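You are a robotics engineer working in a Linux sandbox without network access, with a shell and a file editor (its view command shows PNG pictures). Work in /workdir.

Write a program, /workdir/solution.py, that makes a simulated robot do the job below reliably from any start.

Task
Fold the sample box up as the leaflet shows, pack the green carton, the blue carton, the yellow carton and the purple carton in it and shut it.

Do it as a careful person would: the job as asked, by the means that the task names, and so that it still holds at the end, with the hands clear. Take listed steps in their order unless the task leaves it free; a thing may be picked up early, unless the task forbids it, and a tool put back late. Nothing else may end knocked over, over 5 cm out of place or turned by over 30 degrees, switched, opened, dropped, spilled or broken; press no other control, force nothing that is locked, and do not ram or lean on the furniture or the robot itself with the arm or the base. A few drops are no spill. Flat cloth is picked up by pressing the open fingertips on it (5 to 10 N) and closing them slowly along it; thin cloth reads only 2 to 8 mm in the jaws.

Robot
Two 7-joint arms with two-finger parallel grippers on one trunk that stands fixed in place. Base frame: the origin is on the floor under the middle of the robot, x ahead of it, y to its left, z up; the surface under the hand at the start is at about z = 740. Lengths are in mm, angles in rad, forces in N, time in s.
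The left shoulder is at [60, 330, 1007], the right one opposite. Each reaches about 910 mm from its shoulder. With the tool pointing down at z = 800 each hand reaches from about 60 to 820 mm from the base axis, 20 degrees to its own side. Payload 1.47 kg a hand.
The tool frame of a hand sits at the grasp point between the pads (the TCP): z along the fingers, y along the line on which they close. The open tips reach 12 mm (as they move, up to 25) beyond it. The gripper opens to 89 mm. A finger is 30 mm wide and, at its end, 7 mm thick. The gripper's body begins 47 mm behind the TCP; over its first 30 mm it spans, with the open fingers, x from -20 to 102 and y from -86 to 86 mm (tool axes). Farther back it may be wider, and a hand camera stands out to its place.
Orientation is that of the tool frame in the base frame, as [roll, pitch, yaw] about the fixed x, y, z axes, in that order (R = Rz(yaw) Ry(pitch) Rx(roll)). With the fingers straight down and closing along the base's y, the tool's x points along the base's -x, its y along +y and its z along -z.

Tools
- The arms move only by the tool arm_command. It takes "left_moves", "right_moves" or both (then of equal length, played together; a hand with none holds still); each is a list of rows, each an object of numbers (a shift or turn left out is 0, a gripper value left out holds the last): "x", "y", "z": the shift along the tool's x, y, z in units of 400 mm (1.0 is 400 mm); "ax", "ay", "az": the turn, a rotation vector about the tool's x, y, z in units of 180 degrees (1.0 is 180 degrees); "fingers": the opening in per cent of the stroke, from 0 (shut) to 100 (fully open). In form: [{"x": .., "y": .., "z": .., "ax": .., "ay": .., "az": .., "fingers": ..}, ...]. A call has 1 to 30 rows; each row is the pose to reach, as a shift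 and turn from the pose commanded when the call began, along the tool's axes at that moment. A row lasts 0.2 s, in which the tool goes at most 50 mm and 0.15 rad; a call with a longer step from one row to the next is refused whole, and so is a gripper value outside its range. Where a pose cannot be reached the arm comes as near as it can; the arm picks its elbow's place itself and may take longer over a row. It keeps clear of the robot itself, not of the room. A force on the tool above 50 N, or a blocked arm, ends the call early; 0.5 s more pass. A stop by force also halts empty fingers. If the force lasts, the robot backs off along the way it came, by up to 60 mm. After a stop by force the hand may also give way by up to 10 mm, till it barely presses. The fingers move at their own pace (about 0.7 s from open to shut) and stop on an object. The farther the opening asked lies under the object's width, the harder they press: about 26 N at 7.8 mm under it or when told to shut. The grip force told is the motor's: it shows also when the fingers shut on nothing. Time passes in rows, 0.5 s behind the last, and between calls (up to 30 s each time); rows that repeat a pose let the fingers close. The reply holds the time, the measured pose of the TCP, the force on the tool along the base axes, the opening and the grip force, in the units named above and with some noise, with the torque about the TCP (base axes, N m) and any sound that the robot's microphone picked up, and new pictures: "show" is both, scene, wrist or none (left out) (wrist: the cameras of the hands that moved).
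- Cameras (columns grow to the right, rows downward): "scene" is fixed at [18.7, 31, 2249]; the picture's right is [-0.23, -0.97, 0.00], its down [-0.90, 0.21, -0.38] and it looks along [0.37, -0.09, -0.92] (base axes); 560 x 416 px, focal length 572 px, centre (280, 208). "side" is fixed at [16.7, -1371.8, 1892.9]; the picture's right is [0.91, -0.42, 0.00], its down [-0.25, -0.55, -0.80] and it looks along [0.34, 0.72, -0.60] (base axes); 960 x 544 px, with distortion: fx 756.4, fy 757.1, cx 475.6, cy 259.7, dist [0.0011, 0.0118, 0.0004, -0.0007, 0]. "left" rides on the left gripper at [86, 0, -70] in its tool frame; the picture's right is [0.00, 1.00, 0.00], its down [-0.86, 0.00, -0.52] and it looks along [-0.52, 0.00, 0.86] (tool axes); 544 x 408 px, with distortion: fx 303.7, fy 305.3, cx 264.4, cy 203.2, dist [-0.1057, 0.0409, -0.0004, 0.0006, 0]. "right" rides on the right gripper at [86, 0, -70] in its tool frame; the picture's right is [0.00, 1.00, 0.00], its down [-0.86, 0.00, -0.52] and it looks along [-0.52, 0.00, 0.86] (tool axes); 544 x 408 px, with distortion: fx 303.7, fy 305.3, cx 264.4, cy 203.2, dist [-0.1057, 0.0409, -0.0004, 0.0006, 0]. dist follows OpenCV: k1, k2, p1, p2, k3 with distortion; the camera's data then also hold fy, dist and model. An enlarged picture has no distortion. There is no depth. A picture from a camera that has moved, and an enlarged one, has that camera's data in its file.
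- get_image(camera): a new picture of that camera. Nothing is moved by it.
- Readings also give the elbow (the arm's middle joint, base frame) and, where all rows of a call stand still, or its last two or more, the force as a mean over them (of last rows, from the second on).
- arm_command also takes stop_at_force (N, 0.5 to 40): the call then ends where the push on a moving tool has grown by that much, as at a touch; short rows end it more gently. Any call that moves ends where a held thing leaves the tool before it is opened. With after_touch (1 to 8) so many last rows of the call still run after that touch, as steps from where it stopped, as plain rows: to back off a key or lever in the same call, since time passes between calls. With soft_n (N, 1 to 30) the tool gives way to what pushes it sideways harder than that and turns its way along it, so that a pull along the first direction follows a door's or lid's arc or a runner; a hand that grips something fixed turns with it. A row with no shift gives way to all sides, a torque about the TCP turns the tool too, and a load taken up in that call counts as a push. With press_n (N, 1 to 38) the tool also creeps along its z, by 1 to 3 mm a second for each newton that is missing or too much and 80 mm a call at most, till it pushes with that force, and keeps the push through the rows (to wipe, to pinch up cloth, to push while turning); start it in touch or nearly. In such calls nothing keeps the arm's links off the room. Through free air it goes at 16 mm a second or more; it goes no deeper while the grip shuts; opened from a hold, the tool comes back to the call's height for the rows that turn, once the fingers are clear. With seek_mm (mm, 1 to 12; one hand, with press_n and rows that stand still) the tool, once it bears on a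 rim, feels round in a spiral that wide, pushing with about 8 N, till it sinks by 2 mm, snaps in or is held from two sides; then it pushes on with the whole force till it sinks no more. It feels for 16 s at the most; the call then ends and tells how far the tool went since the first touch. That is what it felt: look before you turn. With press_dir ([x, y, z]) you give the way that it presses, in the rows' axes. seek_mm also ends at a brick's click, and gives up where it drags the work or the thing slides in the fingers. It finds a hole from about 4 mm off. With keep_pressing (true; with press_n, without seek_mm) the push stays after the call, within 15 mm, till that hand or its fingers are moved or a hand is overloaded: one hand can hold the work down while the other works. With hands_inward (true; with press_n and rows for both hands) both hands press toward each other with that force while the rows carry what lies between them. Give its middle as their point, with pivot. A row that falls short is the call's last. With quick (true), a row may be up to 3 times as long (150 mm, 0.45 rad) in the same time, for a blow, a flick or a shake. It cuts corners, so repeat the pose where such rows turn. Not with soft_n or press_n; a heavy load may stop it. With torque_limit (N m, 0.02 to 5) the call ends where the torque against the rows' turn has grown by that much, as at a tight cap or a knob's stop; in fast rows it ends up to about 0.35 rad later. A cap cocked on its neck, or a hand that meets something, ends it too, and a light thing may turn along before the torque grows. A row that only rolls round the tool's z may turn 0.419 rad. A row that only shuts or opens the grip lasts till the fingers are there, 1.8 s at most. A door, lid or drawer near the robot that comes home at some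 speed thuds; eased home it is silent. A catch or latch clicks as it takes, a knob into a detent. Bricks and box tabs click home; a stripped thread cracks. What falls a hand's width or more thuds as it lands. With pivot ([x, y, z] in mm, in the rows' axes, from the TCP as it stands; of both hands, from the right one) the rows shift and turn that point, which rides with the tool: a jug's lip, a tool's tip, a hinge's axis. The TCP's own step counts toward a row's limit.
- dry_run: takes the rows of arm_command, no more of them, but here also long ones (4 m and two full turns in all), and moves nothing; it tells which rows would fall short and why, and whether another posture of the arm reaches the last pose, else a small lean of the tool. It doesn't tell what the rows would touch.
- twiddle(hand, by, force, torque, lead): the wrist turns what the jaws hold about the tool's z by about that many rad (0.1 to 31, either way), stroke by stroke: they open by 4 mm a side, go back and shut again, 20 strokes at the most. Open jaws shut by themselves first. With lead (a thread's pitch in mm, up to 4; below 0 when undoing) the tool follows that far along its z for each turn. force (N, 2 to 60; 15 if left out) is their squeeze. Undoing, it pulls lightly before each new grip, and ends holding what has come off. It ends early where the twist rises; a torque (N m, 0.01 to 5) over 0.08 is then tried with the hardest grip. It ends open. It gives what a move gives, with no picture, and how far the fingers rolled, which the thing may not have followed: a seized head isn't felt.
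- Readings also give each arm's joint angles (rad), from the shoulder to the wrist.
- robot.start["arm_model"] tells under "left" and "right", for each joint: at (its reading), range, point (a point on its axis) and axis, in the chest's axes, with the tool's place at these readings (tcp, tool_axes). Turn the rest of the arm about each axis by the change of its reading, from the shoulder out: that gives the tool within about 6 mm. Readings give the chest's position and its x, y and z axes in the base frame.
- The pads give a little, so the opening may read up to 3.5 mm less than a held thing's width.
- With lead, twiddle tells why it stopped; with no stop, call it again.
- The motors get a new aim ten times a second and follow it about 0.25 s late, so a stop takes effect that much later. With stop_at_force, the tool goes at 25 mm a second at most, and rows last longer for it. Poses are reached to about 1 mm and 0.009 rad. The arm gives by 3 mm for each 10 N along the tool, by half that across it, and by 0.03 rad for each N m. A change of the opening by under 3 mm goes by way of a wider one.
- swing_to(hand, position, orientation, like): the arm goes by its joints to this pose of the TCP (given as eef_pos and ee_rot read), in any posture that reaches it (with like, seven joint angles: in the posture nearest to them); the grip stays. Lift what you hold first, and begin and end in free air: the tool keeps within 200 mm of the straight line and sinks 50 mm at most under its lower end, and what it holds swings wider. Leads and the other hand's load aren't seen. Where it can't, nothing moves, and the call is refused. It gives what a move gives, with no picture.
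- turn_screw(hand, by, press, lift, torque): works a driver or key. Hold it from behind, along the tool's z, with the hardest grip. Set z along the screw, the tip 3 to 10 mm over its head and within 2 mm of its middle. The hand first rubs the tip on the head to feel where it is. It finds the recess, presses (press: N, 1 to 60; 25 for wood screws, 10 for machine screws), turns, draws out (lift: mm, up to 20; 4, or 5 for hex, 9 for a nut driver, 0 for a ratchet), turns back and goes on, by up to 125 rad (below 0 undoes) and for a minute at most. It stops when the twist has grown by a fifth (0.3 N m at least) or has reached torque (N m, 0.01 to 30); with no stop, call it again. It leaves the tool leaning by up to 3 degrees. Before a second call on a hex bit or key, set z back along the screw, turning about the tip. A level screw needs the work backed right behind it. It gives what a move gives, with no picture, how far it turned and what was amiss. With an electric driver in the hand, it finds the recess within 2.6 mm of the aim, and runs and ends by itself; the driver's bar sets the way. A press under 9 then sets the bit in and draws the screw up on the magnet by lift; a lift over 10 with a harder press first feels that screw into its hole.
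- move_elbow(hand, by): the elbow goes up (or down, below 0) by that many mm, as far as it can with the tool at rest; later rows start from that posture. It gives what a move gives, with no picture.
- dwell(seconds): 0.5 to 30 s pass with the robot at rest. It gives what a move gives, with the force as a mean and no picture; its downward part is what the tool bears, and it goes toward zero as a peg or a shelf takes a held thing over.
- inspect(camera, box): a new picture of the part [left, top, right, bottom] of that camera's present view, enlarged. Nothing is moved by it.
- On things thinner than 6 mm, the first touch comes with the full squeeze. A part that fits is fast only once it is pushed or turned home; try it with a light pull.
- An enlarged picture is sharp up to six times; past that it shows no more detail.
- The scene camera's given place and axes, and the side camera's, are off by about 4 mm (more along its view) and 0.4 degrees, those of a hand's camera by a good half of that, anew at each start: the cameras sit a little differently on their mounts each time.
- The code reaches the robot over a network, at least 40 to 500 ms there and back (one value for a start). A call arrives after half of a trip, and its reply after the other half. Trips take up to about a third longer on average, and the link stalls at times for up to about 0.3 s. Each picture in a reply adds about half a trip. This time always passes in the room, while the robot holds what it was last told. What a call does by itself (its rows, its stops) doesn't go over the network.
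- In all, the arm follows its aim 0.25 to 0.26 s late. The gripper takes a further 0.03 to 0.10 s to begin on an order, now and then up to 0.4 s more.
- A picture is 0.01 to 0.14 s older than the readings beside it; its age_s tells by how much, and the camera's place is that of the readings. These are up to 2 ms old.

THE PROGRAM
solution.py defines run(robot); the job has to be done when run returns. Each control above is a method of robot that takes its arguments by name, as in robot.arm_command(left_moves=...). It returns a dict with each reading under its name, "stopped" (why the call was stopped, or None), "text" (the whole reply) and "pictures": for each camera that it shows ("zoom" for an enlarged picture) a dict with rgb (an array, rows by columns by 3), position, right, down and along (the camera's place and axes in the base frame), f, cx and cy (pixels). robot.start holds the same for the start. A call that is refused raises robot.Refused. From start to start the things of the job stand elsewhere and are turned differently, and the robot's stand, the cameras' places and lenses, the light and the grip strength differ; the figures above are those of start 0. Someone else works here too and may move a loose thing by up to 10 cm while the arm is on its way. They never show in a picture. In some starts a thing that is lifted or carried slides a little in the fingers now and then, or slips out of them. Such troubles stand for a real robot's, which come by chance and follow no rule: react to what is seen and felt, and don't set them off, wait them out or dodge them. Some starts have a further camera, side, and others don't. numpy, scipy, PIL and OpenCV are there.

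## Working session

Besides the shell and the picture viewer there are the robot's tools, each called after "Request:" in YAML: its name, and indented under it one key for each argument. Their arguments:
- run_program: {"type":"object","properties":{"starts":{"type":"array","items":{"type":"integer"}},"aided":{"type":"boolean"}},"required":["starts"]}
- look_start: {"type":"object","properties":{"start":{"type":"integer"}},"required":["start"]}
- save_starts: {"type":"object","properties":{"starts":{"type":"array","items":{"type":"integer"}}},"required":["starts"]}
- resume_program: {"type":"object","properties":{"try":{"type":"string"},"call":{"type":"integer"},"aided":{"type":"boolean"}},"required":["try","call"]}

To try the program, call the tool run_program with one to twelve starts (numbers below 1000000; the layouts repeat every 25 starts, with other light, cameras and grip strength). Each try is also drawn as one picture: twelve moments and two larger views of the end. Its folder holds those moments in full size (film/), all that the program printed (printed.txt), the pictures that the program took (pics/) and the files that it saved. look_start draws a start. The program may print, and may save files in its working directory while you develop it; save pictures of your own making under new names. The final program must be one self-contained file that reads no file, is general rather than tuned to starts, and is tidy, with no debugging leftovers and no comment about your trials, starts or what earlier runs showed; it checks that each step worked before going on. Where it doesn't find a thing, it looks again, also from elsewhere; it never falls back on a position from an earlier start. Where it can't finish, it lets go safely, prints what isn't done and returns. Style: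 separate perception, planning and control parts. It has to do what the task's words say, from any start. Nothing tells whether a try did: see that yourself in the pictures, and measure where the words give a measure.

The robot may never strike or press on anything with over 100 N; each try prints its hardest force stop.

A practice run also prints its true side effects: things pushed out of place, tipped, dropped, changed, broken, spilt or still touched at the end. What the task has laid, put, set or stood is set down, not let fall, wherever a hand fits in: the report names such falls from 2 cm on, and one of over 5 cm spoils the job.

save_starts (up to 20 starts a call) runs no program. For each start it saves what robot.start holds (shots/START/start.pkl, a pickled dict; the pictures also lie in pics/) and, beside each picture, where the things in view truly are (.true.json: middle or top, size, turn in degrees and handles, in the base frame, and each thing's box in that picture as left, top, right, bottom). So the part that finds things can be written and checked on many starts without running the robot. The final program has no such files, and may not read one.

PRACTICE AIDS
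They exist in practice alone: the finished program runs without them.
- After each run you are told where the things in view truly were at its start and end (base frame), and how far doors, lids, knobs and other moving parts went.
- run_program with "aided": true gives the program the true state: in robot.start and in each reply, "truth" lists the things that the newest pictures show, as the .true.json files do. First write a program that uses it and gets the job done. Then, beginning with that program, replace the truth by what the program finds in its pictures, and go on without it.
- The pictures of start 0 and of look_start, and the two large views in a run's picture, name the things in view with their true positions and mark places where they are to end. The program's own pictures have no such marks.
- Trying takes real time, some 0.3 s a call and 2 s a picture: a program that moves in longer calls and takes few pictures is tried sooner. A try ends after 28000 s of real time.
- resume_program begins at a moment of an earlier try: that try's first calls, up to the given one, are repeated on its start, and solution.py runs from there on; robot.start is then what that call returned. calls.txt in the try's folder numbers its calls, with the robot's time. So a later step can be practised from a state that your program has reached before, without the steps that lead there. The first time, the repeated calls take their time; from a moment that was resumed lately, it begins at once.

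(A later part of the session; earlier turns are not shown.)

```bash
cd /workdir; cat dev/core.py; cat dev/dbg.py; cat dev/e1.py
```

```text
import math
import re

import cv2
import numpy as np
from scipy.optimize import least_squares
from scipy.spatial.transform import Rotation

# =============================================================================
# Geometry
# =============================================================================

TABLE_Z = 740.0
STROKE = 88.9
FINGER_WIDTH = 30.0
HANDS = ("left", "right")
SIGN = {"left": -1, "right": 1}
HAND_AT = {-1: "left", 1: "right"}


class Trouble(Exception):
    """A step did not work and could not be put right."""


def vec(*v):
    return np.array(v, float).ravel()


def unit(v):
    v = np.asarray(v, float)
    return v / np.linalg.norm(v)


def sind(a):
    return math.sin(math.radians(a))


def cosd(a):
    return math.cos(math.radians(a))


def wrap(a, period=360.0):
    return (a + period / 2) % period - period / 2


def rot(axis, degrees):
    return Rotation.from_rotvec(unit(axis) * math.radians(degrees)).as_matrix()


def rot_z(degrees):
    c, s = cosd(degrees), sind(degrees)
    return np.array([[c, -s, 0], [s, c, 0], [0, 0, 1.0]])


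def tool_axes(fingers, camera):
    """Tool orientation from the way the fingers point and the side the camera is on."""
    z = unit(fingers)
    x = unit(vec(camera) - z * (vec(camera) @ z))
    return np.column_stack([x, np.cross(z, x), z])


def tip_reach(width):
    """How far the fingertips stand beyond the TCP at this opening."""
    return math.sqrt(55.0 ** 2 - (width / 2 - 9.0) ** 2) - 30.0


class Pose:
    """A TCP pose in the base frame, with an opening in mm (None keeps the last)."""

    def __init__(self, p, R, width=None):
        self.p, self.R, self.width = vec(p), R, width

    def shifted(self, *d):
        return Pose(self.p + vec(*d), self.R, self.width)

    def opened(self, width):
        return Pose(self.p, self.R, width)


class Frame:
    """An upright frame on the table top."""

    def __init__(self, x, y, yaw):
        self.x, self.y, self.yaw = float(x), float(y), float(yaw)
        self.origin, self.R = vec(x, y, TABLE_Z), rot_z(yaw)

    def to_base(self, points):
        return np.asarray(points, float) @ self.R.T + self.origin

    def from_base(self, points):
        return (np.asarray(points, float) - self.origin) @ self.R

    def tip(self, point, axes, width, pad=None, corner=None):
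        """The pose that puts the middle between the fingertips at a point of this frame. With pad it
        is the finger that lies in that direction, with corner the tip's corner in that direction."""
        p = vec(point) - axes[:, 2] * tip_reach(width)
        if pad is not None:
            p -= axes[:, 1] * np.sign(axes[:, 1] @ vec(pad)) * width / 2
        if corner is not None:
            p -= axes[:, 0] * np.sign(axes[:, 0] @ vec(corner)) * FINGER_WIDTH / 2
        return Pose(self.to_base(p), self.R @ axes, width)


# =============================================================================
# Control
# =============================================================================

class Kinematics:
    """Joint angles of one arm for a pose, with the elbow kept up."""

    def __init__(self, model, chest, chest_axes):
        self.at, self.range = vec(*model["at"]), np.array(model["range"])
        self.points = np.array(model["point"]) @ chest_axes + chest
        self.axes = np.array(model["axis"]) @ chest_axes
        self.tcp = np.array(model["tcp"]) @ chest_axes + chest
        self.tool = (np.array(model["tool_axes"]) @ chest_axes).T

    def forward(self, q):
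        p, R = self.tcp, self.tool
        for i in range(6, -1, -1):
            turn = Rotation.from_rotvec(unit(self.axes[i]) * (q[i] - self.at[i])).as_matrix()
            p, R = self.points[i] + turn @ (p - self.points[i]), turn @ R
        return p, R

    def inverse(self, pose):
        def error(q):
            p, R = self.forward(q)
            return np.r_[p - pose.p, 200 * Rotation.from_matrix(R @ pose.R.T).as_rotvec(), 5 * q[2]]

        seed = vec(0, 0, 0, 1.8, 0, 1.2, 0)
        return least_squares(error, seed, bounds=self.range.T).x


class Arms:
    """Moves the hands through absolute poses and keeps the latest readings."""

    def __init__(self, robot):
        self.robot, self.reading, self.sounds = robot, dict(robot.start), []
        start = robot.start
        self.kinematics = {h: Kinematics(start["arm_model"][h], vec(*start["chest position"]),
                                         np.array(start["chest axes"])) for h in HANDS}
        self.aim = {h: self.pose(h) for h in HANDS}

    def pose(self, hand):
        R = Rotation.from_euler("xyz", self.reading[hand + "_ee_rot"]).as_matrix()
        return Pose(self.reading[hand + "_eef_pos"], R)

    def force(self, hand):
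        return vec(*self.reading[hand + "_force"])

    def width(self, hand):
        return self.reading[hand + "_width"]

    def fingertip(self, hand, pad=None):
        pose, width = self.pose(hand), self.width(hand)
        p = pose.p + pose.R[:, 2] * tip_reach(width)
        if pad is not None:
            p += pose.R[:, 1] * np.sign(pose.R[:, 1] @ vec(pad)) * width / 2
        return p

    def take(self, reply):
        self.reading.update(reply)
        return reply

    def swing(self, hand, pose):
        like = self.kinematics[hand].inverse(pose)
        self.take(self.robot.swing_to(hand=hand, position=pose.p.tolist(), like=like.tolist(),
                                      orientation=Rotation.from_matrix(pose.R).as_euler("xyz").tolist()))
        self.aim[hand] = pose

    def move(self, paths, step=45.0, turn=0.14, rest=0, carrying=False, **options):
        """Play {hand: pose or list of poses} together, at most step mm and turn rad a row.
        Card that springs out from between the fingers ends a call too; unless something is
        being carried, the move then goes on. Returns why the robot stopped early, or None."""
        rows = self._rows(paths, step, turn, rest)
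        while len(next(iter(rows.values()))):
            part = {h: r[:30] for h, r in rows.items()}
            moves = {h + "_moves": [self._row(self.aim[h], pose) for pose in r] for h, r in part.items()}
            reply = self.take(self.robot.arm_command(**moves, **options))
            stop = reply["stopped"] or ("out of reach" if "out of reach" in reply["text"] else None)
            if not stop:
                self.aim.update({h: r[-1] for h, r in part.items()})
                rows = {h: r[30:] for h, r in rows.items()}
                continue
            self.settle(*HANDS)
            if carrying or "left the tool" not in stop:
                return stop
            done = int(re.search(r"row (\d+)", reply["text"]).group(1))
            rows = self._rows({h: r[min(done, len(r) - 1):] for h, r in rows.items()}, step + 1, turn + 0.005, 0)
        return None

    def settle(self, *hands):
        """Take the measured pose as the commanded one."""
        self.aim.update({h: self.pose(h) for h in hands})

    def _rows(self, paths, step, turn, rest):
        paths = {h: p if isinstance(p, list) else [p] for h, p in paths.items()}
        last = {h: self.aim[h] for h in paths}
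        rows = {h: [] for h in paths}
        for i in range(max(map(len, paths.values()))):
            goal = {h: p[min(i, len(p) - 1)] for h, p in paths.items()}
            turns = {h: Rotation.from_matrix(last[h].R.T @ goal[h].R).as_rotvec() for h in paths}
            count = max(1, *(math.ceil(max(np.linalg.norm(goal[h].p - last[h].p) / step,
                                           np.linalg.norm(turns[h]) / turn)) for h in paths))
            for h in paths:
                for k in np.arange(1, count + 1) / count:
                    rows[h].append(Pose(last[h].p + k * (goal[h].p - last[h].p),
                                        last[h].R @ Rotation.from_rotvec(k * turns[h]).as_matrix(),
                                        goal[h].width))
            last = goal
        return {h: r + r[-1:] * rest for h, r in rows.items()}

    @staticmethod
    def _row(origin, pose):
        shift = origin.R.T @ (pose.p - origin.p) / 400
        turn = Rotation.from_matrix(origin.R.T @ pose.R).as_rotvec() / math.pi
        row = dict(zip(("x", "y", "z", "ax", "ay", "az"), np.r_[shift, turn].tolist()))
        if pose.width is not None:
            row["fingers"] = float(np.clip(100 * pose.width / STROKE, 0, 100))
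        return row

np.set_printoptions(precision=1, suppress=True, linewidth=200)
class Dbg(Arms):
    def __init__(s,robot):
        s.truth={}; s.cams={}; s.fresh=set()
        if 'arm_model' not in robot.start: robot.start['arm_model']=_AM
        Arms.__init__(s,robot); s.take(robot.start)
        if not s.truth: s.pic('scene')
    def take(s,r):
        Arms.take(s,r)
        if r.get('truth'): s.truth.update({t['name'].replace('sample box ',''):t for t in r['truth']}); s.fresh={t['name'].replace('sample box ','') for t in r['truth']}
        for c,p in r.get('pictures',{}).items():
            if c!='zoom': s.cams[c]=p
        known=('time_s','left_','right_','chest','left joints','right joints')
        for l in r['text'].split('\n'):
            if not l.startswith(known) and 'times; it has' not in l and 'stops so far' not in l and l.strip() and l.strip()!='taken': print('   !',l[:260])
        return r
    def zoom(s,cam,p,half):
        if cam not in s.cams: s.take(s.robot.get_image(camera=cam))
        c=s.cams[cam]
        d=np.asarray(p)-c['position']; z=d@c['along']
        u=c['cx']+c['f']*(d@c['right'])/z; v=c['cy']+c['f']*(d@c['down'])/z; k=c['f']*half/z
        H,W=c['rgb'].shape[:2]; kv=k*H/W
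        return s.take(s.robot.inspect(camera=cam,box=[int(max(0,u-k)),int(max(0,v-kv)),int(min(W,u+k)),int(min(H,v+kv))]))
    def pic(s,cam): return s.take(s.robot.get_image(camera=cam))
    def ang(s):
        ab=lambda k:''.join(w[0] for w in k.split()) if k!='lid' else 'lid'
        return ' '.join(f"{ab(k)}={t['now']:.0f}" for k,t in s.truth.items() if 'now' in t and k in s.fresh)
    def box(s):
        t=s.truth['sample box']; c=vec(*t['centre'][:2]); y0=t['yaw']
        P=[((0,0),c)]
        for k,p in (('left side',(-106.5,0)),('right side',(106.5,0)),('front wall',(0,-59)),('back wall',(0,59))):
            if k in s.fresh: P.append((p,vec(*s.truth[k]['pivot'][:2])))
        f=lambda v:np.r_[np.concatenate([rot_z(v[2])[:2,:2]@vec(p)+v[:2]-q for p,q in P]),v[2]-y0]
        return Frame(*least_squares(f,[c[0],c[1],y0]).x)
    def st(s,B,tag,h,pad=None):
        o='left' if h=='right' else 'right'
        print(tag,'tip',B.from_base(s.fingertip(h,None if pad is None else B.R@vec(pad))),'F',s.force(h)@B.R,'w',s.width(h),'Fo',s.force(o)@B.R,'o',B.from_base(s.fingertip(o)))
    def look(s,B,tag,cam='side',at=(0,30,30),half=230):
        s.zoom(cam,B.to_base(at),half); t=s.truth['sample box']; print(tag,s.ang(),'box',t['centre'],t['yaw'],t['tilt'])

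_AM={'left': {'at': [0.67387, -0.28397, -0.2597, 2.21814, -0.07714, 1.19956, -2.68885], 'range': [[-3.05433, 3.05433], [-2.02458, 2.05949], [-3.05433, 3.05433], [-0.05236, 3.15905], [-3.05433, 3.05433], [-1.65806, 3.10669], [-3.05433, 3.05433]], 'point': [[60.0, 330.0, 0.0], [60.0, 330.0, 0.0], [-4.1, 381.2, 281.3], [42.3, 361.4, 295.5], [357.2, 215.0, 243.2], [357.2, 215.0, 243.2], [425.6, 181.8, 146.2]], 'axis': [[0.0, 0.0, -1.0], [0.624, 0.7814, 0.0], [0.2189, -0.1748, -0.96], [0.4105, 0.909, -0.0719], [-0.8382, 0.4072, 0.3629], [0.437, 0.8995, 0.0], [0.0001, 0.0, 1.0]], 'slides': [False, False, False, False, False, False, False], 'tcp': [425.6, 181.8, -3.6], 'tool_axes': [[-1.0, -0.0005, 0.0001], [-0.0005, 1.0, 0.0], [-0.0001, 0.0, -1.0]]}, 'right': {'at': [-0.65677, 0.13317, -0.05812, 1.76296, 0.0082, 1.24564, 2.42444], 'range': [[-3.05433, 3.05433], [-2.02458, 2.05949], [-3.05433, 3.05433], [-0.05236, 3.15905], [-3.05433, 3.05433], [-1.65806, 3.10669], [-3.05433, 3.05433]], 'point': [[60.0, -330.0, 0.0], [60.0, -330.0, 0.0], [90.8, -353.8, 290.4], [130.1, -387.9, 283.4], [393.8, -617.0, 247.5], [393.8, -617.0, 247.5], [451.1, -667.0, 150.5]], 'axis': [[0.0, 0.0, 1.0], [0.6106, 0.7919, 0.0], [0.1051, -0.0811, 0.9911], [0.6552, 0.7554, -0.0077], [0.7142, -0.6228, -0.3193], [0.6572, 0.7537, 0.0], [0.0001, -0.0001, -1.0]], 'slides': [False, False, False, False, False, False, False], 'tcp': [451.1, -667.0, 0.7], 'tool_axes': [[-1.0, 0.0, -0.0001], [0.0, 1.0, -0.0001], [0.0001, -0.0001, -1.0]]}}

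def run(robot):
    g=Dbg(robot); B=g.box()
    seat(g,B)
    g.move({'right':B.tip((150,0,110),lean((1,0,0),0,(0,1,0)),50)})
    unhold2(g,B,'left'); AL=lean((-1,0,0),12,(-1,0,0))
    press(g,B,'left',(-30,-22),AL,30,90); g.look(B,'held'); B=g.box()
    chain2(g,B); B=g.box(); flap1(g,B)
    if g.width('right')<0.5: return
    release(g,B,'left',110); g.look(B,'free',at=(0,100,30))
    press(g,B,'left',(-55,135),AL,32,110); g.look(B,'held',at=(0,100,30))
    flap2(g,B)
    wing(g,B,1,165); g.look(B,'wing',at=(0,100,30))
    press(g,B,'right',(50,140),lean((1,0,0),12,(1,0,0)),32,90)
    release(g,B,'left',90)
    wing(g,B,-1,168); g.look(B,'wing',at=(0,100,30))
    up(g,'left',120); release(g,B,'right',110); g.look(B,'free',at=(0,100,30)); B=g.box()
    g.move({'right':B.tip((260,-20,170),lean((1,0,0),0,(0,1,0)),80),'left':B.tip((-260,-20,170),lean((1,0,0),0,(0,1,0)),80)})
    g.pic('scene'); g.look(B,'free'); B=g.box()
    for name,X,Y in (('green',-47,29),('blue',-47,-15),('yellow',47,29),('purple',47,-15)):
        pack(g,B,name,X,Y); B=g.box()
    print('CLOSE',g.reading['time_s'])
    shut(g,B)
    g.move({'right':g.aim['right'].shifted(0,0,100)}); g.move({'right':g.aim['right'].shifted(0,-250,0)}); g.take(robot.dwell(seconds=30)); g.look(B,"end",at=(0,0,20),half=150)
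```

```bash
cd /workdir; cat dev/sk.py
```

```text
def home(g):
    for h in HANDS:
        g.swing(h,Pose((400,-SIGN[h]*330,950),tool_axes((0,0,-1),(1,0,0))))
def lean(d,deg,cam):
    """fingers down, the wrist leaning toward d"""
    return tool_axes(-unit(d)*sind(deg)-vec(0,0,cosd(deg)),cam)
def sync(g,*hands):
    for h in hands: g.aim[h]=g.pose(h)
def up(g,h,z=100):
    p=g.aim[h]; g.move({h:p.shifted(0,0,TABLE_Z+z-p.p[2])},rest=1); sync(g,h)
def hold(g,B,s,at,deg=22,cam=(0,1,0),N=24):
    h=HAND_AT[s]; A=lean((s,0,0),deg,cam)
    g.move({h:[B.tip((at[0],at[1],90),A,0),B.tip((at[0],at[1],12),A,0)]},rest=1); sync(g,h)
    g.move({h:B.tip((at[0],at[1],3),A,0)},step=5)
    g.move({h:B.tip((at[0]+s*0.1*N,at[1]-0.2*N,3),A,0)},step=1,rest=4,press_n=N,press_dir=(-g.aim[h].R[2]).tolist(),keep_pressing=True)
    g.st(B,'hold',h)
def blend(A,B,k):
    c=(1-k)*A.to_base((0,47,0))+k*B.to_base((0,47,0)); return centred(c,A.yaw+k*wrap(B.yaw-A.yaw))
def centred(c,yaw):
    o=vec(c[0],c[1],0)-rot_z(yaw)@vec(0,47,0); return Frame(o[0],o[1],yaw)
def carry(g,B,C,grips):
    """grips: hand->(edge point, outward direction)"""
    ahead=blend(B,C,0.5).R.T@vec(1,0,0)
    def T(F,h,d,z):
        p,out=vec(*grips[h][0],0),vec(*grips[h][1],0); cam=np.cross(out,(0,0,1)); cam*=np.sign(cam@ahead)
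        return F.tip(p+out*d+vec(0,0,z),lean(out,4,cam),60,out)
    g.move({h:[T(B,h,12,90),T(B,h,12,8)] for h in grips},rest=1); sync(g,*grips)
    g.move({h:[T(B,h,12,0),T(B,h,-6,0)] for h in grips},step=4,rest=1)
    for h in grips: g.st(B,'squeeze',h,(*grips[h][1],0))
    g.move({h:[T(blend(B,C,k),h,-6,2) for k in np.linspace(0,1,13)]+[T(C,h,-6,0.5)] for h in grips},step=20)
    for h in grips: g.st(C,'there',h,(*grips[h][1],0))
    g.move({h:[T(C,h,1,0.5),T(C,h,10,1),T(C,h,10,90)] for h in grips},step=25)
    g.pic('scene'); t=g.truth['sample box']; print('want',C.x,C.y,C.yaw,'got',t['centre'],t['yaw'])
def side(g,B,s,final=176):
    h=HAND_AT[s]; A=lean((s,0,0),6,(0,1,0)); w=45
    T=lambda x,z:B.tip((s*x,0,z),A,w,(s,0,0))
    g.move({h:[T(150,80),T(150,8)]},rest=1); sync(g,h)
    g.move({h:[T(150,-0.3),T(130,-0.3)]},step=4,rest=1)
    g.st(B,'edge',h,(s,0,0))
    g.move({h:[T(130-35*(1-cosd(a)),35*sind(a)-3*sind(a)**2) for a in range(4,57,4)]},step=4)
    g.st(B,'lift',h,(s,0,0))
    g.move({h:[T(135,27),T(148,22),T(148,3),T(138,3)]+[T(106.5+29*cosd(a)+1.5*sind(a),1.5+29*sind(a)-1.5*cosd(a)) for a in np.linspace(22,final,16)]},step=8)
    g.take(g.robot.dwell(seconds=6))
    g.st(B,'over',h,(s,0,0)); g.look(B,' ',at=(s*100,0,20),half=120)
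    g.move({h:[T(84,22),T(100,31),T(120,32),T(125,60)]},step=12)
def ear(g,B,s,e,gap=11):
    h=HAND_AT[s]; A=lean((s,0,0),0,(0,1,0)); z=9
    T=lambda x,y,z=z,w=32:B.tip((s*x,e*y,z),A,w,(-s,0,0))
    g.move({h:[T(158,90,60),T(158,90)]},step=25)
    g.move({h:[T(125,95),T(105,95),T(92,88),T(82,76),T(77,66),T(77,26)]},step=9)
    g.st(B,'ear',h,(-s,0,0))
    while g.move({h:[T(109-w,26,z,w) for w in np.linspace(32,gap,5)[1:]]},rest=2): sync(g,h)
    g.st(B,'pinch',h,(-s,0,0))
    g.look(B,'  ear in',at=(s*100,e*40,20),half=120)
    g.move({h:[T(109-w,26,z,w) for w in np.linspace(gap,32,5)[1:]]+[T(77,26,60)]},step=15)
def unhold(g,B,s,N=24,z=110):
    h=HAND_AT[s]; p=g.aim[h].shifted(B.R@vec(-s*0.1*N,0.2*N,0.58*N))
    g.move({h:p},step=5); up(g,h,z+14)
def front1(g,B,X=58):
    h='right'
    def T(y,z,deg=15): return B.tip((X,y,z),lean((0,-1,0),deg,(0,1,0)),0,corner=(0,1,0))
    g.move({h:[T(-155,90),T(-155,20)]},rest=1); sync(g,h)
    for path in ([T(-146,-18),T(-131,-18)],[T(-129,-4),T(-126,9),T(-121,20),T(-113,31),T(-102,41),T(-88,49),T(-74,55,10),T(-58,59,5)],
                 [T(-45,58,0),T(-35,51,0)],[T(-29,43,0),T(-27,37,0)]):
        g.move({h:path},step=7,rest=1)
        g.st(B,'raise',h); g.look(B,'  ',at=(0,-60,25),half=160)
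    g.move({h:[T(-30,50,0),T(-45,66,0),T(-75,72,0),T(-90,100,0)]},step=15)
    g.look(B,'  rest',at=(0,-60,25),half=160)
def front2(g,B,X=50):
    h='right'
    def T(y,z,w=50,deg=28): return B.tip((X,y,z),lean((0,-1,0),deg,(-1,0,0)),w,(0,1,0))
    g.move({'left':g.aim['left'].shifted(B.R@vec(-1,3,0))},step=1,rest=4,press_n=36,press_dir=(-g.aim['left'].R[2]).tolist(),keep_pressing=True)
    g.move({h:[T(-100,110),T(-100,62)]},rest=1); sync(g,h)
    for path in ([T(-75,66),T(-56,66),T(-40,60),T(-29,50),T(-24,38,46,22),T(-24,29,44,10),T(-26,20,44,-2),T(-30,11,42,-15),T(-35,5,38,-15)],[T(-58,9,0,-15)],[T(-62,10,0,-15)],[T(-66,11,0,-15)],[T(-70,12,0,-15)],[T(-56,9,0,0)]):
        g.move({h:path},step=5,rest=2)
        g.st(B,'roll',h,(0,1,0)); print(g.reading['right_grip_force']); g.look(B,'  ',at=(0,-60,25),half=160)
    g.move({h:[T(-45,10,22,0),T(-45,70,22,0)]},step=15)
    g.look(B,'  done',at=(0,-50,20),half=160)
def hold2(g,B,h,at,A,N=24,z0=90):
    out=-A[:,2]*vec(1,1,0)
    g.move({h:[B.tip((*at,z0),A,0),B.tip((*at,16),A,0)]},rest=1); sync(g,h)
    z=3+15*abs(A[2,0])*0.6
    g.move({h:B.tip((*at,z),A,0)},step=5)
    g.move({h:B.tip(vec(*at,z)+N*(0.27*out+vec(0,-0.17,0)),A,0)},step=1,rest=4,press_n=N,press_dir=(-g.aim[h].R[2]).tolist(),keep_pressing=True)
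    g.st(B,'hold',h)
def unhold2(g,B,h,z=110):
    N=g.force(h)[2]; out=-(B.R.T@g.aim[h].R[:,2])*vec(1,1,0)
    g.move({h:g.aim[h].shifted(B.R@(N*(vec(0,0.17,0.58)-0.27*out)))},step=5); up(g,h,z+14)
def seat(g,B):
    h='right'; A=lean((0,-1,0),0,(-1,0,0))
    g.move({h:[B.tip((50,-54,70),A,0),B.tip((50,-54,45),A,0)]},rest=1); sync(g,h)
    g.move({h:B.tip((50,-54,25),A,0)},step=4,rest=2); g.st(B,'seat',h); g.look(B,' ')
    g.move({h:B.tip((50,-54,110),A,0)}); g.look(B,' seated')
def chain(g,B,X=55):
    h='right'; out=vec(0,1,0)
    def T(a,r,dz=0,w=50,deg=5): return B.tip((X,59+r*cosd(a),r*sind(a)+dz),lean(out,deg,(1,0,0)),w,out)
    g.move({h:[B.tip((X+60,100,120),lean(out,0,(0.5,1,0)),50),T(0,180,90),T(0,180,8)]},rest=1); sync(g,h)
    g.move({h:[T(0,180,-0.3),T(0,162,-0.3)]},step=4,rest=1); g.st(B,'edge',h,out)
    g.move({h:[T(a,162+a/20,a/12) for a in np.linspace(0,36,10)[1:]]},step=8,rest=1); g.st(B,'lift',h,out); g.look(B,' ',at=(0,120,40))
    g.move({h:[T(32,185),T(15,195),T(5,190)]},step=25); g.look(B,' rest',at=(0,120,40))
    g.move({h:[T(a,168,-18,deg=5*(1-a/100)) for a in np.linspace(12,99,12)]},step=15,rest=1); g.st(B,'up',h,out); g.look(B,' ',at=(0,100,80))
def flap1(g,B,X=55):
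    h='right'
    def T(a,lam,w=0):
        A=lean((0,-1,0),lam,(1,0,0)); return B.tip(vec(X,59+142.5*cosd(a),1.5+142.5*sind(a))-7*A[:,2],A,w)
    g.move({h:[T(99+8,0,40),T(99+4,0,20),T(99,0,0)]},rest=3); g.st(B,'pinch',h); g.look(B,' ',at=(0,100,80))
    g.move({h:[T(a,25*(1-a/99)) for a in np.linspace(99,50,6)[1:]]},step=15,rest=1); g.st(B,'half',h); g.look(B,' ',at=(0,100,80))
    g.move({h:[T(a,25*(1-a/99)) for a in np.linspace(50,0,6)[1:]]},step=15,rest=1); g.st(B,'down',h); g.look(B,' ',at=(0,130,30))
def over(g,B,h,hinge,out,r,a0,a1,cam,wait=6):
    out=vec(out); A=lean(out,6,cam)
    T=lambda d,z:B.tip(vec(*hinge,0)+out*d+vec(0,0,z),A,45,out)
    g.move({h:[T(r+14,40),T(r+14,3),T(r+3,3)]+[T(r*cosd(a)+1.5*sind(a),1.5+r*sind(a)-1.5*cosd(a)) for a in np.linspace(a0,a1,16)]},step=8)
    g.take(g.robot.dwell(seconds=wait))
    g.st(B,'over',h,out); g.look(B,' ',at=(*hinge,20),half=150)
    g.move({h:[T(-0.8*r,0.8*r),T(-0.3*r,1.2*r),T(0.5*r,1.3*r),T(r,70)]},step=12)
def pry(g,B,h,hinge,out,L,cam,push=11.5):
    out=vec(out); A=lean(out,6,cam)
    T=lambda d,z:B.tip(vec(*hinge,0)+out*d+vec(0,0,z),A,45,out)
    g.move({h:[T(L+9,80),T(L+9,8)]},rest=1); sync(g,h)
    g.move({h:[T(L+9,-0.3),T(L-push,-0.3)]},step=4,rest=1)
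    g.st(B,'edge',h,out)
    g.move({h:[T(L*cosd(a)-push,L*sind(a)-3*sind(a)**2) for a in range(4,57,4)]},step=4)
    g.st(B,'lift',h,out)
    g.move({h:[T(L-6,0.77*L)]},step=8)
def wing(g,B,s,final=170):
    h=HAND_AT[s]
    pry(g,B,h,(s*102,155),(s,0,0),27,(0,1,0),12.5)
    over(g,B,h,(s*102,155),(s,0,0),22,22,final,(0,1,0))
def chain2(g,B,s=1,push=9):
    h=HAND_AT[s]; out=vec(s*sind(12),cosd(12),0); cam=vec(s*cosd(12),-sind(12),0); r=134.5
    def Q(x,y,z,deg=0): return B.tip((s*x,y,z),lean(out,deg,cam),50,out,(-s,0,0))
    def T(a,p,dz=0): return Q(109.5-0.25*max(p,0),59+r*cosd(a)-p,r*sind(a)+dz,6*max(0,1-a/50))
    g.move({h:[T(0,-9,90),T(0,-9,8)]},rest=1); sync(g,h)
    g.move({h:[T(0,-9,-1.5),T(0,push,-1.5)]},step=4,rest=1); g.st(B,'edge',h,out)
    P=lambda a:T(a,push*(1-a/100),-18*(a/90)**2)
    g.move({h:[P(a) for a in (1,3,6,10,15,20,26,32,38,44,50,58,66,74,82)]},step=20,rest=2); g.look(B,' lifted',at=(0,100,80))
    g.move({h:[Q(110,130,95),Q(112,160,80),Q(185,165,85)]},step=35); g.look(B,' rest',at=(0,100,80))
def behind(B,y,z,deg=12,x=92):
    A=rot((1,0,0),-deg)@lean((1,0,0),12,(0,1,0))
    return B.tip((x,y,z),A,86,(-1,0,0),(0,-1,0))
def backwall(g,B,y0=180):
    h='right'; T=lambda *a,**k:behind(B,*a,**k)
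    g.move({h:[T(y0,110,0,170),T(y0,23,0,170)]},rest=1); sync(g,h)
    g.move({h:[T(y0,23,0),T(130,23,12),T(100,23,20)]},step=25,rest=1); g.st(B,'behind',h,(-1,0,0)); g.look(B,' ',at=(0,100,80))
    g.move({h:[T(92,25,20),T(83,33,20),T(69,39,16),T(54,40,12)]},step=8,rest=10); g.st(B,'wall',h,(-1,0,0)); g.look(B,' ',at=(0,100,80))
    g.move({h:[T(90,30,20),T(150,30,10),T(160,30,0,170),T(160,150,0,170)]},step=35); g.look(B,' rest',at=(0,100,80))
def flap1(g,B,X=70):
    h='right'; out=vec(0,1,0)
    Q=lambda y,z,w,x=X:B.tip((x,y,z),lean(out,0,(1,0,0)),w,out)
    g.move({h:[Q(190,185,85,170),Q(190,185,85),Q(190,110,85)]},rest=1); sync(g,h)
    g.move({h:[Q(150,112,85),Q(110,120,85),Q(80,128,85),Q(62,132,85)]},step=25,rest=1); g.look(B,' upright',at=(0,100,80))
    g.move({h:[Q(62,132,w) for w in (60,40,20,8,0)]},rest=3); g.st(B,'pinch',h); g.look(B,' ',at=(0,100,80))
    def F(a):
        r=141-17*sind(a)**2; return Q(59+r*cosd(a),9+r*sind(a),0)
    g.move({h:[F(a) for a in np.linspace(88,0,9)[1:]]},step=30,rest=1); g.st(B,'down',h); g.look(B,' ',at=(0,130,30))
def flap2(g,B,X=70):
    h='right'; out=vec(0,1,0)
    T=lambda a,w=45,r=22,deg=6,x=35:B.tip((x,202.1+r*cosd(a)+1.5*sind(a),1.5+r*sind(a)-1.5*cosd(a)),lean(out,deg,(1,0,0)),w,out)
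    g.move({h:[T(90,15,8,0,X),T(90,30,14,0,X),T(90,45,18,0,X),T(90,45,18,6)]},step=15)
    g.move({h:[T(a) for a in np.linspace(100,195,10)]},step=8)
    g.take(g.robot.dwell(seconds=6))
    g.st(B,'over',h,out); g.look(B,' ',at=(0,200,20),half=150)
    g.move({h:[T(135,r=25),T(100,r=28),T(70,r=32),T(80,r=70)]},step=12); g.look(B,' rest',at=(0,200,20),half=150)
def raise2(g,B,X=60):
    h='right'; out=vec(0,1,0)
    def T(a,p,dz=0): return B.tip((X,60.5+141*cosd(a)-p,1.5+141*sind(a)-14+dz),lean(out,6*max(0,1-a/50),(1,0,0)),80,out)
    g.move({h:[T(11,-12,80),T(11,-12)]},rest=1); sync(g,h)
    g.move({h:[T(11,7)]},step=5); g.st(B,'edge',h,out)
    g.move({h:[T(a,8*(1-a/150),-6*a/90) for a in (14,19,25,32,40,48,56,64,72,80,86)]},step=22,rest=5); g.st(B,'up',h,out); g.look(B,' ',at=(0,100,80))
    g.move({h:[T(70,0),T(55,0),T(40,-15),T(40,-15,90)]},step=35); g.look(B,' rest',at=(0,100,80))
def pack(g,B,name,X):
    t=g.truth[name+' carton']; c=vec(*t['centre']); h='left' if c[1]>B.y else 'right'
    cam=rot_z(t['yaw'])[:,0]; cam=cam*np.sign(cam@(c-vec(60,-SIGN[h]*330,0)))
    R=tool_axes((0,0,-1),cam); P=lambda z,w:Pose((c[0],c[1],TABLE_Z+z+tip_reach(70)),R,w)
    g.move({h:[P(150,88),P(40,88)]},rest=1); sync(g,h)
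    g.move({h:[P(7,88),P(7,62)]},step=20,rest=3); print(name,'w',g.width(h))
    g.move({h:P(150,62)},rest=3,carrying=True); print(' weight',g.force(h))
    A=lean((1,0,0),0,(np.sign((B.R.T@cam)[0]),0,0))
    T=lambda z,w:B.tip((X,2,z),A,70).opened(w)
    g.move({h:[T(150,62),T(50,62)]},carrying=True,rest=1); 
    g.move({h:[T(10,62)]},step=12,rest=1,carrying=True); g.st(B,' set',h)
    g.move({h:[T(10,75),T(10,75),T(50,75),T(150,75)]},step=25)
    g.move({h:B.tip((SIGN[h]*260,-20,170),A,75)})
    g.look(B,' packed',cam='scene',at=(0,30,30)); print(' ',B.from_base(g.truth[name+' carton']['centre']))
def stop(g,B,X=38):
    S=lambda y,z=24:B.tip((X,y,z),lean((0,-1,0),15,(0,-1,0)),84,corner=(0,1,0))
    g.move({'left':[B.tip((-200,-20,170),lean((1,0,0),0,(0,1,0)),84),B.tip((-120,-60,150),lean((1,0,0),0,(1,0,0)),84),S(-70,100),S(-70)]},rest=1); sync(g,'left')
    g.move({'left':S(-60.5)},step=4)
def close(g,B):
    h='right'; T=lambda *a,**k:behind(B,*a,**k); y0=160
    g.move({h:[T(y0,150,0,170),T(y0,23,0,170)]},rest=1); sync(g,h)
    stop(g,B)
    g.move({h:[T(y0,23,0),T(125,23,12),T(100,23,20)]},step=25,rest=1); g.st(B,'behind',h,(-1,0,0)); g.look(B,' ',at=(0,50,60))
    for path in ([T(92,25,20),T(83,33,20),T(69,39,16),T(54,42,12)],[T(45,52,8)],[T(36,50,4)],[T(31,43,0)],[T(28,36,0)],[T(26,28,0)]):
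        g.move({h:path},step=6,rest=1); g.st(B,'lid',h,(-1,0,0)); g.look(B,' ',at=(0,20,40),half=170)
HELD={}
def press(g,B,h,at,A,N=24,z0=110,z=3):
    out=-A[:,2]*vec(1,1,0); z=z+15*abs(A[2,0])*0.6
    g.move({h:[B.tip((*at,z0),A,0),B.tip((*at,z+11),A,0)]},rest=1); sync(g,h)
    P=lambda n:B.tip(vec(*at,z)+n*(0.27*out+vec(0,-0.17,-0.58)),A,0)
    g.move({h:[P(0),P(0.7*N)]},step=5,rest=2); f=g.force(h)[2]
    n=0.7*N+(N-f)*min(1.3,0.7*N/max(f,1))
    g.move({h:P(n)},step=4,rest=2); HELD[h]=P(-3)
    g.st(B,'hold',h); print('  n',n,'defl',g.pose(h).p-g.aim[h].p,'F',g.force(h),'q',np.round(g.reading[h+'_joint angles'],3).tolist())
def release(g,B,h,z=110):
    g.move({h:HELD[h]},step=6); up(g,h,z+14)
def shut(g,B,X=45):
    h='right'; out=vec(0,1,0); AL=lean((-1,0,0),15,(-1,0,0))
    press(g,B,'left',(-60,-56),AL,14,110,36.5); g.look(B,'held')
    def T(a,p,dz=0): return B.tip((X,60.5+141*cosd(a)-p,1.5+141*sind(a)-14+dz),lean(out,6*max(0,1-a/50),(1,0,0)),70,out)
    def U(a,r=88): return B.tip((X,59+r*cosd(a)+1.5*sind(a),36.5+r*sind(a)-1.5*cosd(a)),lean(out,0,(1,0,0)),70,out)
    g.move({h:[T(16,-16,90),T(16,-16)]},rest=1); sync(g,h)
    g.move({h:[T(16,7)]},step=5); g.st(B,'edge',h,out)
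    g.move({h:[T(a,8*(1-a/150),-6*a/90) for a in (20,25,32,40,48,56,64,72,80,86)]},step=22,rest=1); g.st(B,'up',h,out); g.look(B,' ',at=(0,100,80))
    g.move({h:[U(a) for a in (100,110,120)]},step=15,rest=1); g.st(B,'120',h,out); g.look(B,' ',at=(0,30,60))
    g.move({h:[U(a) for a in (128,135)]},step=15,rest=1); g.st(B,'135',h,out); g.look(B,' ',at=(0,30,60))
    g.move({'left':[HELD['left'],HELD['left'].shifted(B.R@vec(-10,-15,15))]},step=6); g.move({'left':g.aim['left'].shifted(B.R@vec(-120,-20,60))})
    for a in (150,160,168,174,180,184):
        g.move({h:U(a)},step=6,rest=1); g.st(B,str(a),h,out); g.look(B,' ',at=(0,0,40),half=170)
    g.take(g.robot.dwell(seconds=10))
    for a in (180,175,165,150):
        g.move({h:U(a)},step=4,rest=2); g.st(B,str(a),h,out); g.look(B,' ',at=(0,0,40),half=170)
def flap2(g,B,X=70):
    h='right'; out=vec(0,1,0)
    T=lambda a,w=45,r=22,deg=6,x=35:B.tip((x,202.1+r*cosd(a)+1.5*sind(a),1.5+r*sind(a)-1.5*cosd(a)),lean(out,deg,(1,0,0)),w,out)
    g.move({h:g.aim[h].opened(14)})
    g.move({h:[T(90,15,8,0,X),T(90,30,14,0,X),T(90,45,18,0,X),T(90,45,18,6)]},step=15)
    g.move({h:[T(a) for a in np.linspace(100,195,10)]},step=8)
    g.take(g.robot.dwell(seconds=6))
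    g.st(B,'over',h,out); g.look(B,' ',at=(0,200,20),half=150)
    g.move({h:[T(135,r=25),T(100,r=28),T(70,r=32),T(80,r=70)]},step=12); g.look(B,' rest',at=(0,200,20),half=150)
def pack(g,B,name,X,Y):
    t=g.truth[name+' carton']; c=vec(*t['centre']); h='left' if c[1]>B.y else 'right'
    cam=rot_z(t['yaw'])[:,0]; cam=cam*np.sign(cam[0])
    R=tool_axes((0,0,-1),cam); P=lambda z,w:Pose((c[0],c[1],TABLE_Z+z-tip_reach(70)*-1),R,w)
    g.move({h:[P(150,88),P(40,88)]},rest=1); sync(g,h)
    g.move({h:[P(9,88),P(9,62)]},step=20,rest=3); print(name,'w',g.width(h))
    g.move({h:P(150,62)},rest=3,carrying=True); print(' weight',g.force(h))
    A=lean((1,0,0),0,(0,1,0))
    T=lambda z,w:B.tip((X,Y,z),A,70).opened(w)
    g.move({h:[T(150,62),T(50,62)]},carrying=True,rest=1); 
    g.move({h:[T(12,62)]},step=12,rest=1,carrying=True); g.st(B,' set',h)
    g.move({h:T(12,76)})
    g.move({h:[T(50,76),T(150,76)]},step=25)
    g.move({h:B.tip((SIGN[h]*260,-20,170),A,76)})
    g.look(B,' packed',cam='scene',at=(0,30,30)); print(' ',B.from_base(g.truth[name+' carton']['centre']))
def shut(g,B,X=0):
    h='right'; out=vec(0,1,0)
    def T(a,p,dz=0): return B.tip((X,60.5+141*cosd(a)-p,1.5+141*sind(a)-14+dz),lean(out,6*max(0,1-a/50),(1,0,0)),70,out)
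    def U(a,r=88): return B.tip((X,59+r*cosd(a)+1.5*sind(a),36.5+r*sind(a)-1.5*cosd(a)),lean(out,0,(1,0,0)),70,out)
    g.move({h:[B.tip((150,120,170),lean(out,0,(1,0,0)),70),T(16,-16,110),T(16,-16)]},rest=1); sync(g,h)
    g.move({h:[T(16,7)]},step=5); g.st(B,'edge',h,out)
    g.move({h:[T(a,8*(1-a/150),-6*a/90) for a in (20,25,32,40,48,56,64,72,80,86)]},step=22,rest=1); g.st(B,'up',h,out); g.look(B,' ',at=(0,100,80))
    g.move({h:[U(a) for a in (100,110,120)]},step=15,rest=1); g.st(B,'120',h,out); g.look(B,' ',at=(0,30,60))
    g.move({h:[U(a) for a in (128,135)]},step=15,rest=1); g.st(B,'135',h,out); g.look(B,' ',at=(0,30,60))
    for a in (150,160,168,174,180,184):
        g.move({h:U(a)},step=6,rest=1); g.st(B,str(a),h,out); g.look(B,' ',at=(0,0,40),half=170)
    g.take(g.robot.dwell(seconds=10))
    for a in (180,175,165,150):
        g.move({h:U(a)},step=4,rest=2); g.st(B,str(a),h,out); g.look(B,' ',at=(0,0,40),half=170)
def flap2(g,B,X=70,final=128):
    h='right'; out=vec(0,1,0)
    T=lambda a,w=45,r=22,deg=6,x=35:B.tip((x,202.1+r*cosd(a)+1.5*sind(a),1.5+r*sind(a)-1.5*cosd(a)),lean(out,deg,(1,0,0)),w,out)
    g.move({h:g.aim[h].opened(14)})
    g.move({h:[T(90,15,8,0,X),T(90,30,14,0,X),T(90,45,18,0,X),T(90,45,18,6)]},step=15)
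    g.move({h:[T(a) for a in np.linspace(100,final,4)]},step=8,rest=1)
    g.st(B,'over',h,out); g.look(B,' ',at=(0,200,20),half=150)
    g.move({h:[T(100,r=24),T(70,r=28),T(50,r=36),T(70,r=70)]},step=12); g.look(B,' rest',at=(0,200,20),half=150)
def lidpt(u,v,e): return vec(59-u*cosd(e)-v*sind(e),36.6+u*sind(e)-v*cosd(e))
def span(B,F,N,X=0,dy=0):
    d=F-N; w=np.linalg.norm(d); deg=math.degrees(math.atan2(d[1],d[0]))
    return B.tip((X,F[0]+dy,F[1]),lean((0,-1,0),deg,(1,0,0)),w,(0,1,0))
def shut(g,B,X=0):
    h='right'; out=vec(0,1,0)
    def T(a,p,dz=0): return B.tip((X,60.5+141*cosd(a)-p,1.5+141*sind(a)-14+dz),lean(out,6*max(0,1-a/50),(1,0,0)),76,out)
    def U(e,r=88,w=76): F=lidpt(r,-1.5,e); return span(B,F,F-vec(w,0))
    g.move({h:[B.tip((150,120,170),lean(out,0,(1,0,0)),76),T(16,-26,110),T(16,-26)]},rest=1); sync(g,h)
    g.move({h:[T(16,7)]},step=6); g.st(B,'edge',h,out); g.look(B,' ',at=(0,100,80))
    g.move({h:[T(a,8*(1-a/150),-6*a/90) for a in (20,25,32,40,48,56,64,72,80,86)]},step=22,rest=1); g.st(B,'up',h,out); g.look(B,' ',at=(0,100,80))
    g.move({h:[U(e,r) for e,r in ((80,86),(70,86),(60,86),(50,86),(40,86),(30,86),(21,86))]},step=12,rest=1); g.st(B,'21',h,out); g.look(B,' ',at=(0,0,40),half=170)
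    if abs(g.box().x-B.x)>8: return
    B=g.box()
    AL=lean((-1,0,0),30,(0,1,0)); S=lambda x,y,z:B.tip((x,y,z),AL,0,corner=(0,-1,0))
    print(g.move({'left':[S(-150,110,130),S(-40,85,50),S(12,72,14)]},rest=1)); sync(g,'left')
    print(g.move({'left':S(12,60.5,14)},step=4,rest=1)); g.st(B,'stop',h,out); g.look(B,' ',at=(0,0,40),half=170)
    def G(e,u,v=15): return span(B,lidpt(70,-1.5,e),lidpt(u,v,e))
    print(g.move({h:[G(21,146,0),G(21,135,15),G(21,122)]},step=8,rest=1)); g.st(B,'near',h,-out); g.look(B,' ',at=(0,0,40),half=170)
    u=100
    for i in range(3):
        print(g.move({h:G(21,u)},step=4,rest=2)); g.st(B,'push %.1f'%u,h,-out); g.look(B,' ',at=(0,0,40),half=170)
        back=B.from_base(g.fingertip('left'))[1]-15-60.5
        err=B.from_base(g.fingertip(h,B.R@-out))[1]-back-lidpt(106,15,21)[0]; print('back',back,'err',err)
        if abs(err)<1: break
        u+=1.6*err
    for e in (15,11):
        print(g.move({h:G(e,u)},step=4,rest=1)); g.st(B,'down',h,-out); g.look(B,' ',at=(0,0,40),half=170)
    print(g.move({h:[G(11,u+8),G(11,125,8),U(11,80,60),U(11,88)]},step=5,rest=1)); g.st(B,'let',h,out); g.look(B,' ',at=(0,0,40),half=170)
    for e in (4,-2,-6):
        print(g.move({h:U(e)},step=4,rest=1)); g.st(B,str(e),h,out); g.look(B,' ',at=(0,0,40),half=170)
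    g.take(g.robot.dwell(seconds=10))
    g.move({h:U(15)},step=4,rest=2); g.look(B,'off',at=(0,0,40),half=170)
    g.move({'left':[S(12,75,14),S(-60,90,100),S(-220,60,170)]},step=25); g.look(B,'off',at=(0,0,40),half=170)
def chain3(g,B,s=1,push=9):
    h=HAND_AT[s]; out=vec(s*sind(12),cosd(12),0); cam=vec(s*cosd(12),-sind(12),0); r=134.5
    def Q(x,y,z,deg=0,side=0,w=50): return B.tip((s*x,y,z),rot((0,1,0),s*side)@lean(out,deg,cam),w,out,(-s,0,0))
    def T(a,p,dz=0): return Q(112-0.25*max(p,0),59+r*cosd(a)-p,r*sind(a)+dz,6*max(0,1-a/50),15*max(0,a-40)/42)
    g.move({h:[T(0,-9,90),T(0,-9,8)]},rest=1); sync(g,h)
    g.move({h:[T(0,-9,-1.5),T(0,push,-1.5)]},step=4,rest=2); g.st(B,'edge',h,out)
    P=lambda a:T(a,push*(1-a/100),-18*(a/90)**2)
    g.move({h:[P(a) for a in (1,3,6,10,15,20,26,32,38,44,50,58,66,74)]},step=20,rest=2); g.st(B,'lifted',h,out); g.look(B,' ',at=(0,100,80))
    W=lambda y,z,x=106:Q(x,y,z,0,15)
    g.move({h:[W(98,90,109),W(96,62,108)]},step=15,rest=1); g.st(B,'deep',h,out); g.look(B,' ',at=(0,100,80))
    g.move({h:[W(80,64),W(62,70),W(44,73)]},step=8,rest=5); g.st(B,'wall',h,out); g.look(B,' ',at=(0,100,80))
    g.move({h:[W(70,76),W(100,85),W(130,90),W(130,110,180)]},step=30); g.look(B,' rest',at=(0,100,80))
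def flap1(g,B,X=70):
    h='right'; out=vec(0,1,0)
    Q=lambda y,z,w,deg=0,x=X:B.tip((x,y,z),lean(-out,deg,(1,0,0)),w,out)
    g.move({h:[Q(222,140,85,0,170),Q(222,140,85),Q(222,72,85)]},rest=1); sync(g,h)
    g.move({h:[Q(y,z,85) for y,z in ((195,76),(172,92),(148,106),(120,118),(90,123),(62,124))]},step=25,rest=1); g.look(B,' upright',at=(0,100,80))
    g.move({h:[Q(62,124,w) for w in (60,40,20,8,0)]},rest=3); g.st(B,'pinch',h); g.look(B,' ',at=(0,100,80))
    print(g.move({h:Q(40,124,0,10)},step=3,rest=10,press_n=7,press_dir=[0,0,-1])); g.st(B,'pull',h); g.look(B,' ',at=(0,100,80)); sync(g,h)
    g.move({h:g.aim[h].opened(14)}); g.move({h:Q(62,132,40)},step=12,rest=1); sync(g,h); g.st(B,'open',h,out); g.look(B,' ',at=(0,100,80))
    g.move({h:[Q(62,132,w) for w in (40,20,8,0)]},rest=3); g.st(B,'pinch',h); g.look(B,' ',at=(0,100,80))
    def F(a):
        r=141-17*sind(a)**2; return Q(59+r*cosd(a),9+r*sind(a),0)
    g.move({h:[F(a) for a in np.linspace(88,0,9)[1:]]},step=30,rest=1); g.st(B,'down',h); g.look(B,' ',at=(0,130,30))
def shut(g,B,X=22):
    h='right'; out=vec(0,1,0)
    def T(a,p,dz=0): return B.tip((X,60.5+141*cosd(a)-p,1.5+141*sind(a)-14+dz),lean(out,6*max(0,1-a/50),(1,0,0)),70,out)
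    def U(e,r=86,w=62): F=lidpt(r,-1.5,e); return span(B,F,F-vec(w,0),X)
    AF=rot((1,0,0),12)@lean((-1,0,0),25,(0,-1,0)); S=lambda x,y,z:B.tip((x,y,z),AF,0,corner=(0,1,0))
    print(g.move({h:[B.tip((150,120,170),lean(out,0,(1,0,0)),76),T(16,-26,110),T(16,-26)],
            'left':[B.tip((-170,-70,150),lean((1,0,0),0,(1,0,0)),0),S(-50,-75,90),S(-15,-70,26)]},rest=1)); sync(g,h,'left')
    print(g.move({h:[T(16,7)],'left':S(-15,-62,26)},step=6)); g.st(B,'edge',h,out); g.look(B,' ',at=(0,100,80))
    print(g.move({h:[T(a,8*(1-a/150),-6*a/90) for a in (20,25,32,40,48,56,64,72,80,86)]},step=22,rest=1)); g.st(B,'up',h,out); g.look(B,' ',at=(0,100,80))
    for es in ((80,70,60),(50,40),(30,21)):
        print(g.move({h:[U(e) for e in es]},step=12,rest=1)); g.st(B,str(es),h,out); g.look(B,' ',at=(0,0,40),half=170)
    if abs(g.box().x-B.x)>12: return
    AL=lean((-1,0,0),30,(0,1,0)); S2=lambda x,y,z:B.tip((x,y,z),AL,0,corner=(0,-1,0))
    print(g.move({'left':[S(-20,-72,30),S(-120,-80,110),B.tip((-230,-20,170),lean((1,0,0),0,(1,0,0)),0),S2(-150,110,130),S2(-40,85,50),S2(X+12,72,14)]},rest=1)); sync(g,'left')
    g.look(B,' ',at=(0,0,40),half=170); B=g.box()
    print(g.move({'left':S2(X+12,60.5,14)},step=4,rest=1)); g.st(B,'stop',h,out); g.look(B,' ',at=(0,0,40),half=170)
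    def G(e,u,v=15): return span(B,lidpt(70,-1.5,e),lidpt(u,v,e),X)
    print(g.move({h:[G(21,146,0),G(21,135,15),G(21,122)]},step=8,rest=1)); g.st(B,'near',h,-out); g.look(B,' ',at=(0,0,40),half=170)
    u=98
    for i in range(3):
        print(g.move({h:G(21,u)},step=4,rest=2)); g.st(B,'push %.1f'%u,h,-out); g.look(B,' ',at=(0,0,40),half=170)
        back=B.from_base(g.fingertip('left'))[1]-15-60.5
        err=B.from_base(g.fingertip(h,B.R@-out))[1]-back-lidpt(106,15,21)[0]; print('back',back,'err',err)
        if abs(err)<1: break
        u+=1.6*err
    for e in (15,11):
        print(g.move({h:G(e,u)},step=4,rest=1)); g.st(B,'down',h,-out); g.look(B,' ',at=(0,0,40),half=170)
    print(g.move({h:[G(11,u+8),G(11,125,8),U(11,80,60),U(11,88)]},step=5,rest=1)); g.st(B,'let',h,out); g.look(B,' ',at=(0,0,40),half=170)
    for e in (4,-2,-6):
        print(g.move({h:U(e)},step=4,rest=1)); g.st(B,str(e),h,out); g.look(B,' ',at=(0,0,40),half=170)
        if g.force(h)[2]>12: break
    g.take(g.robot.dwell(seconds=10))
    g.move({h:U(15)},step=4,rest=2); g.look(B,'off',at=(0,0,40),half=170)
    g.move({'left':[S2(X+12,75,14),S2(-60,90,100),S2(-220,60,170)]},step=25); g.look(B,'off',at=(0,0,40),half=170)
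```

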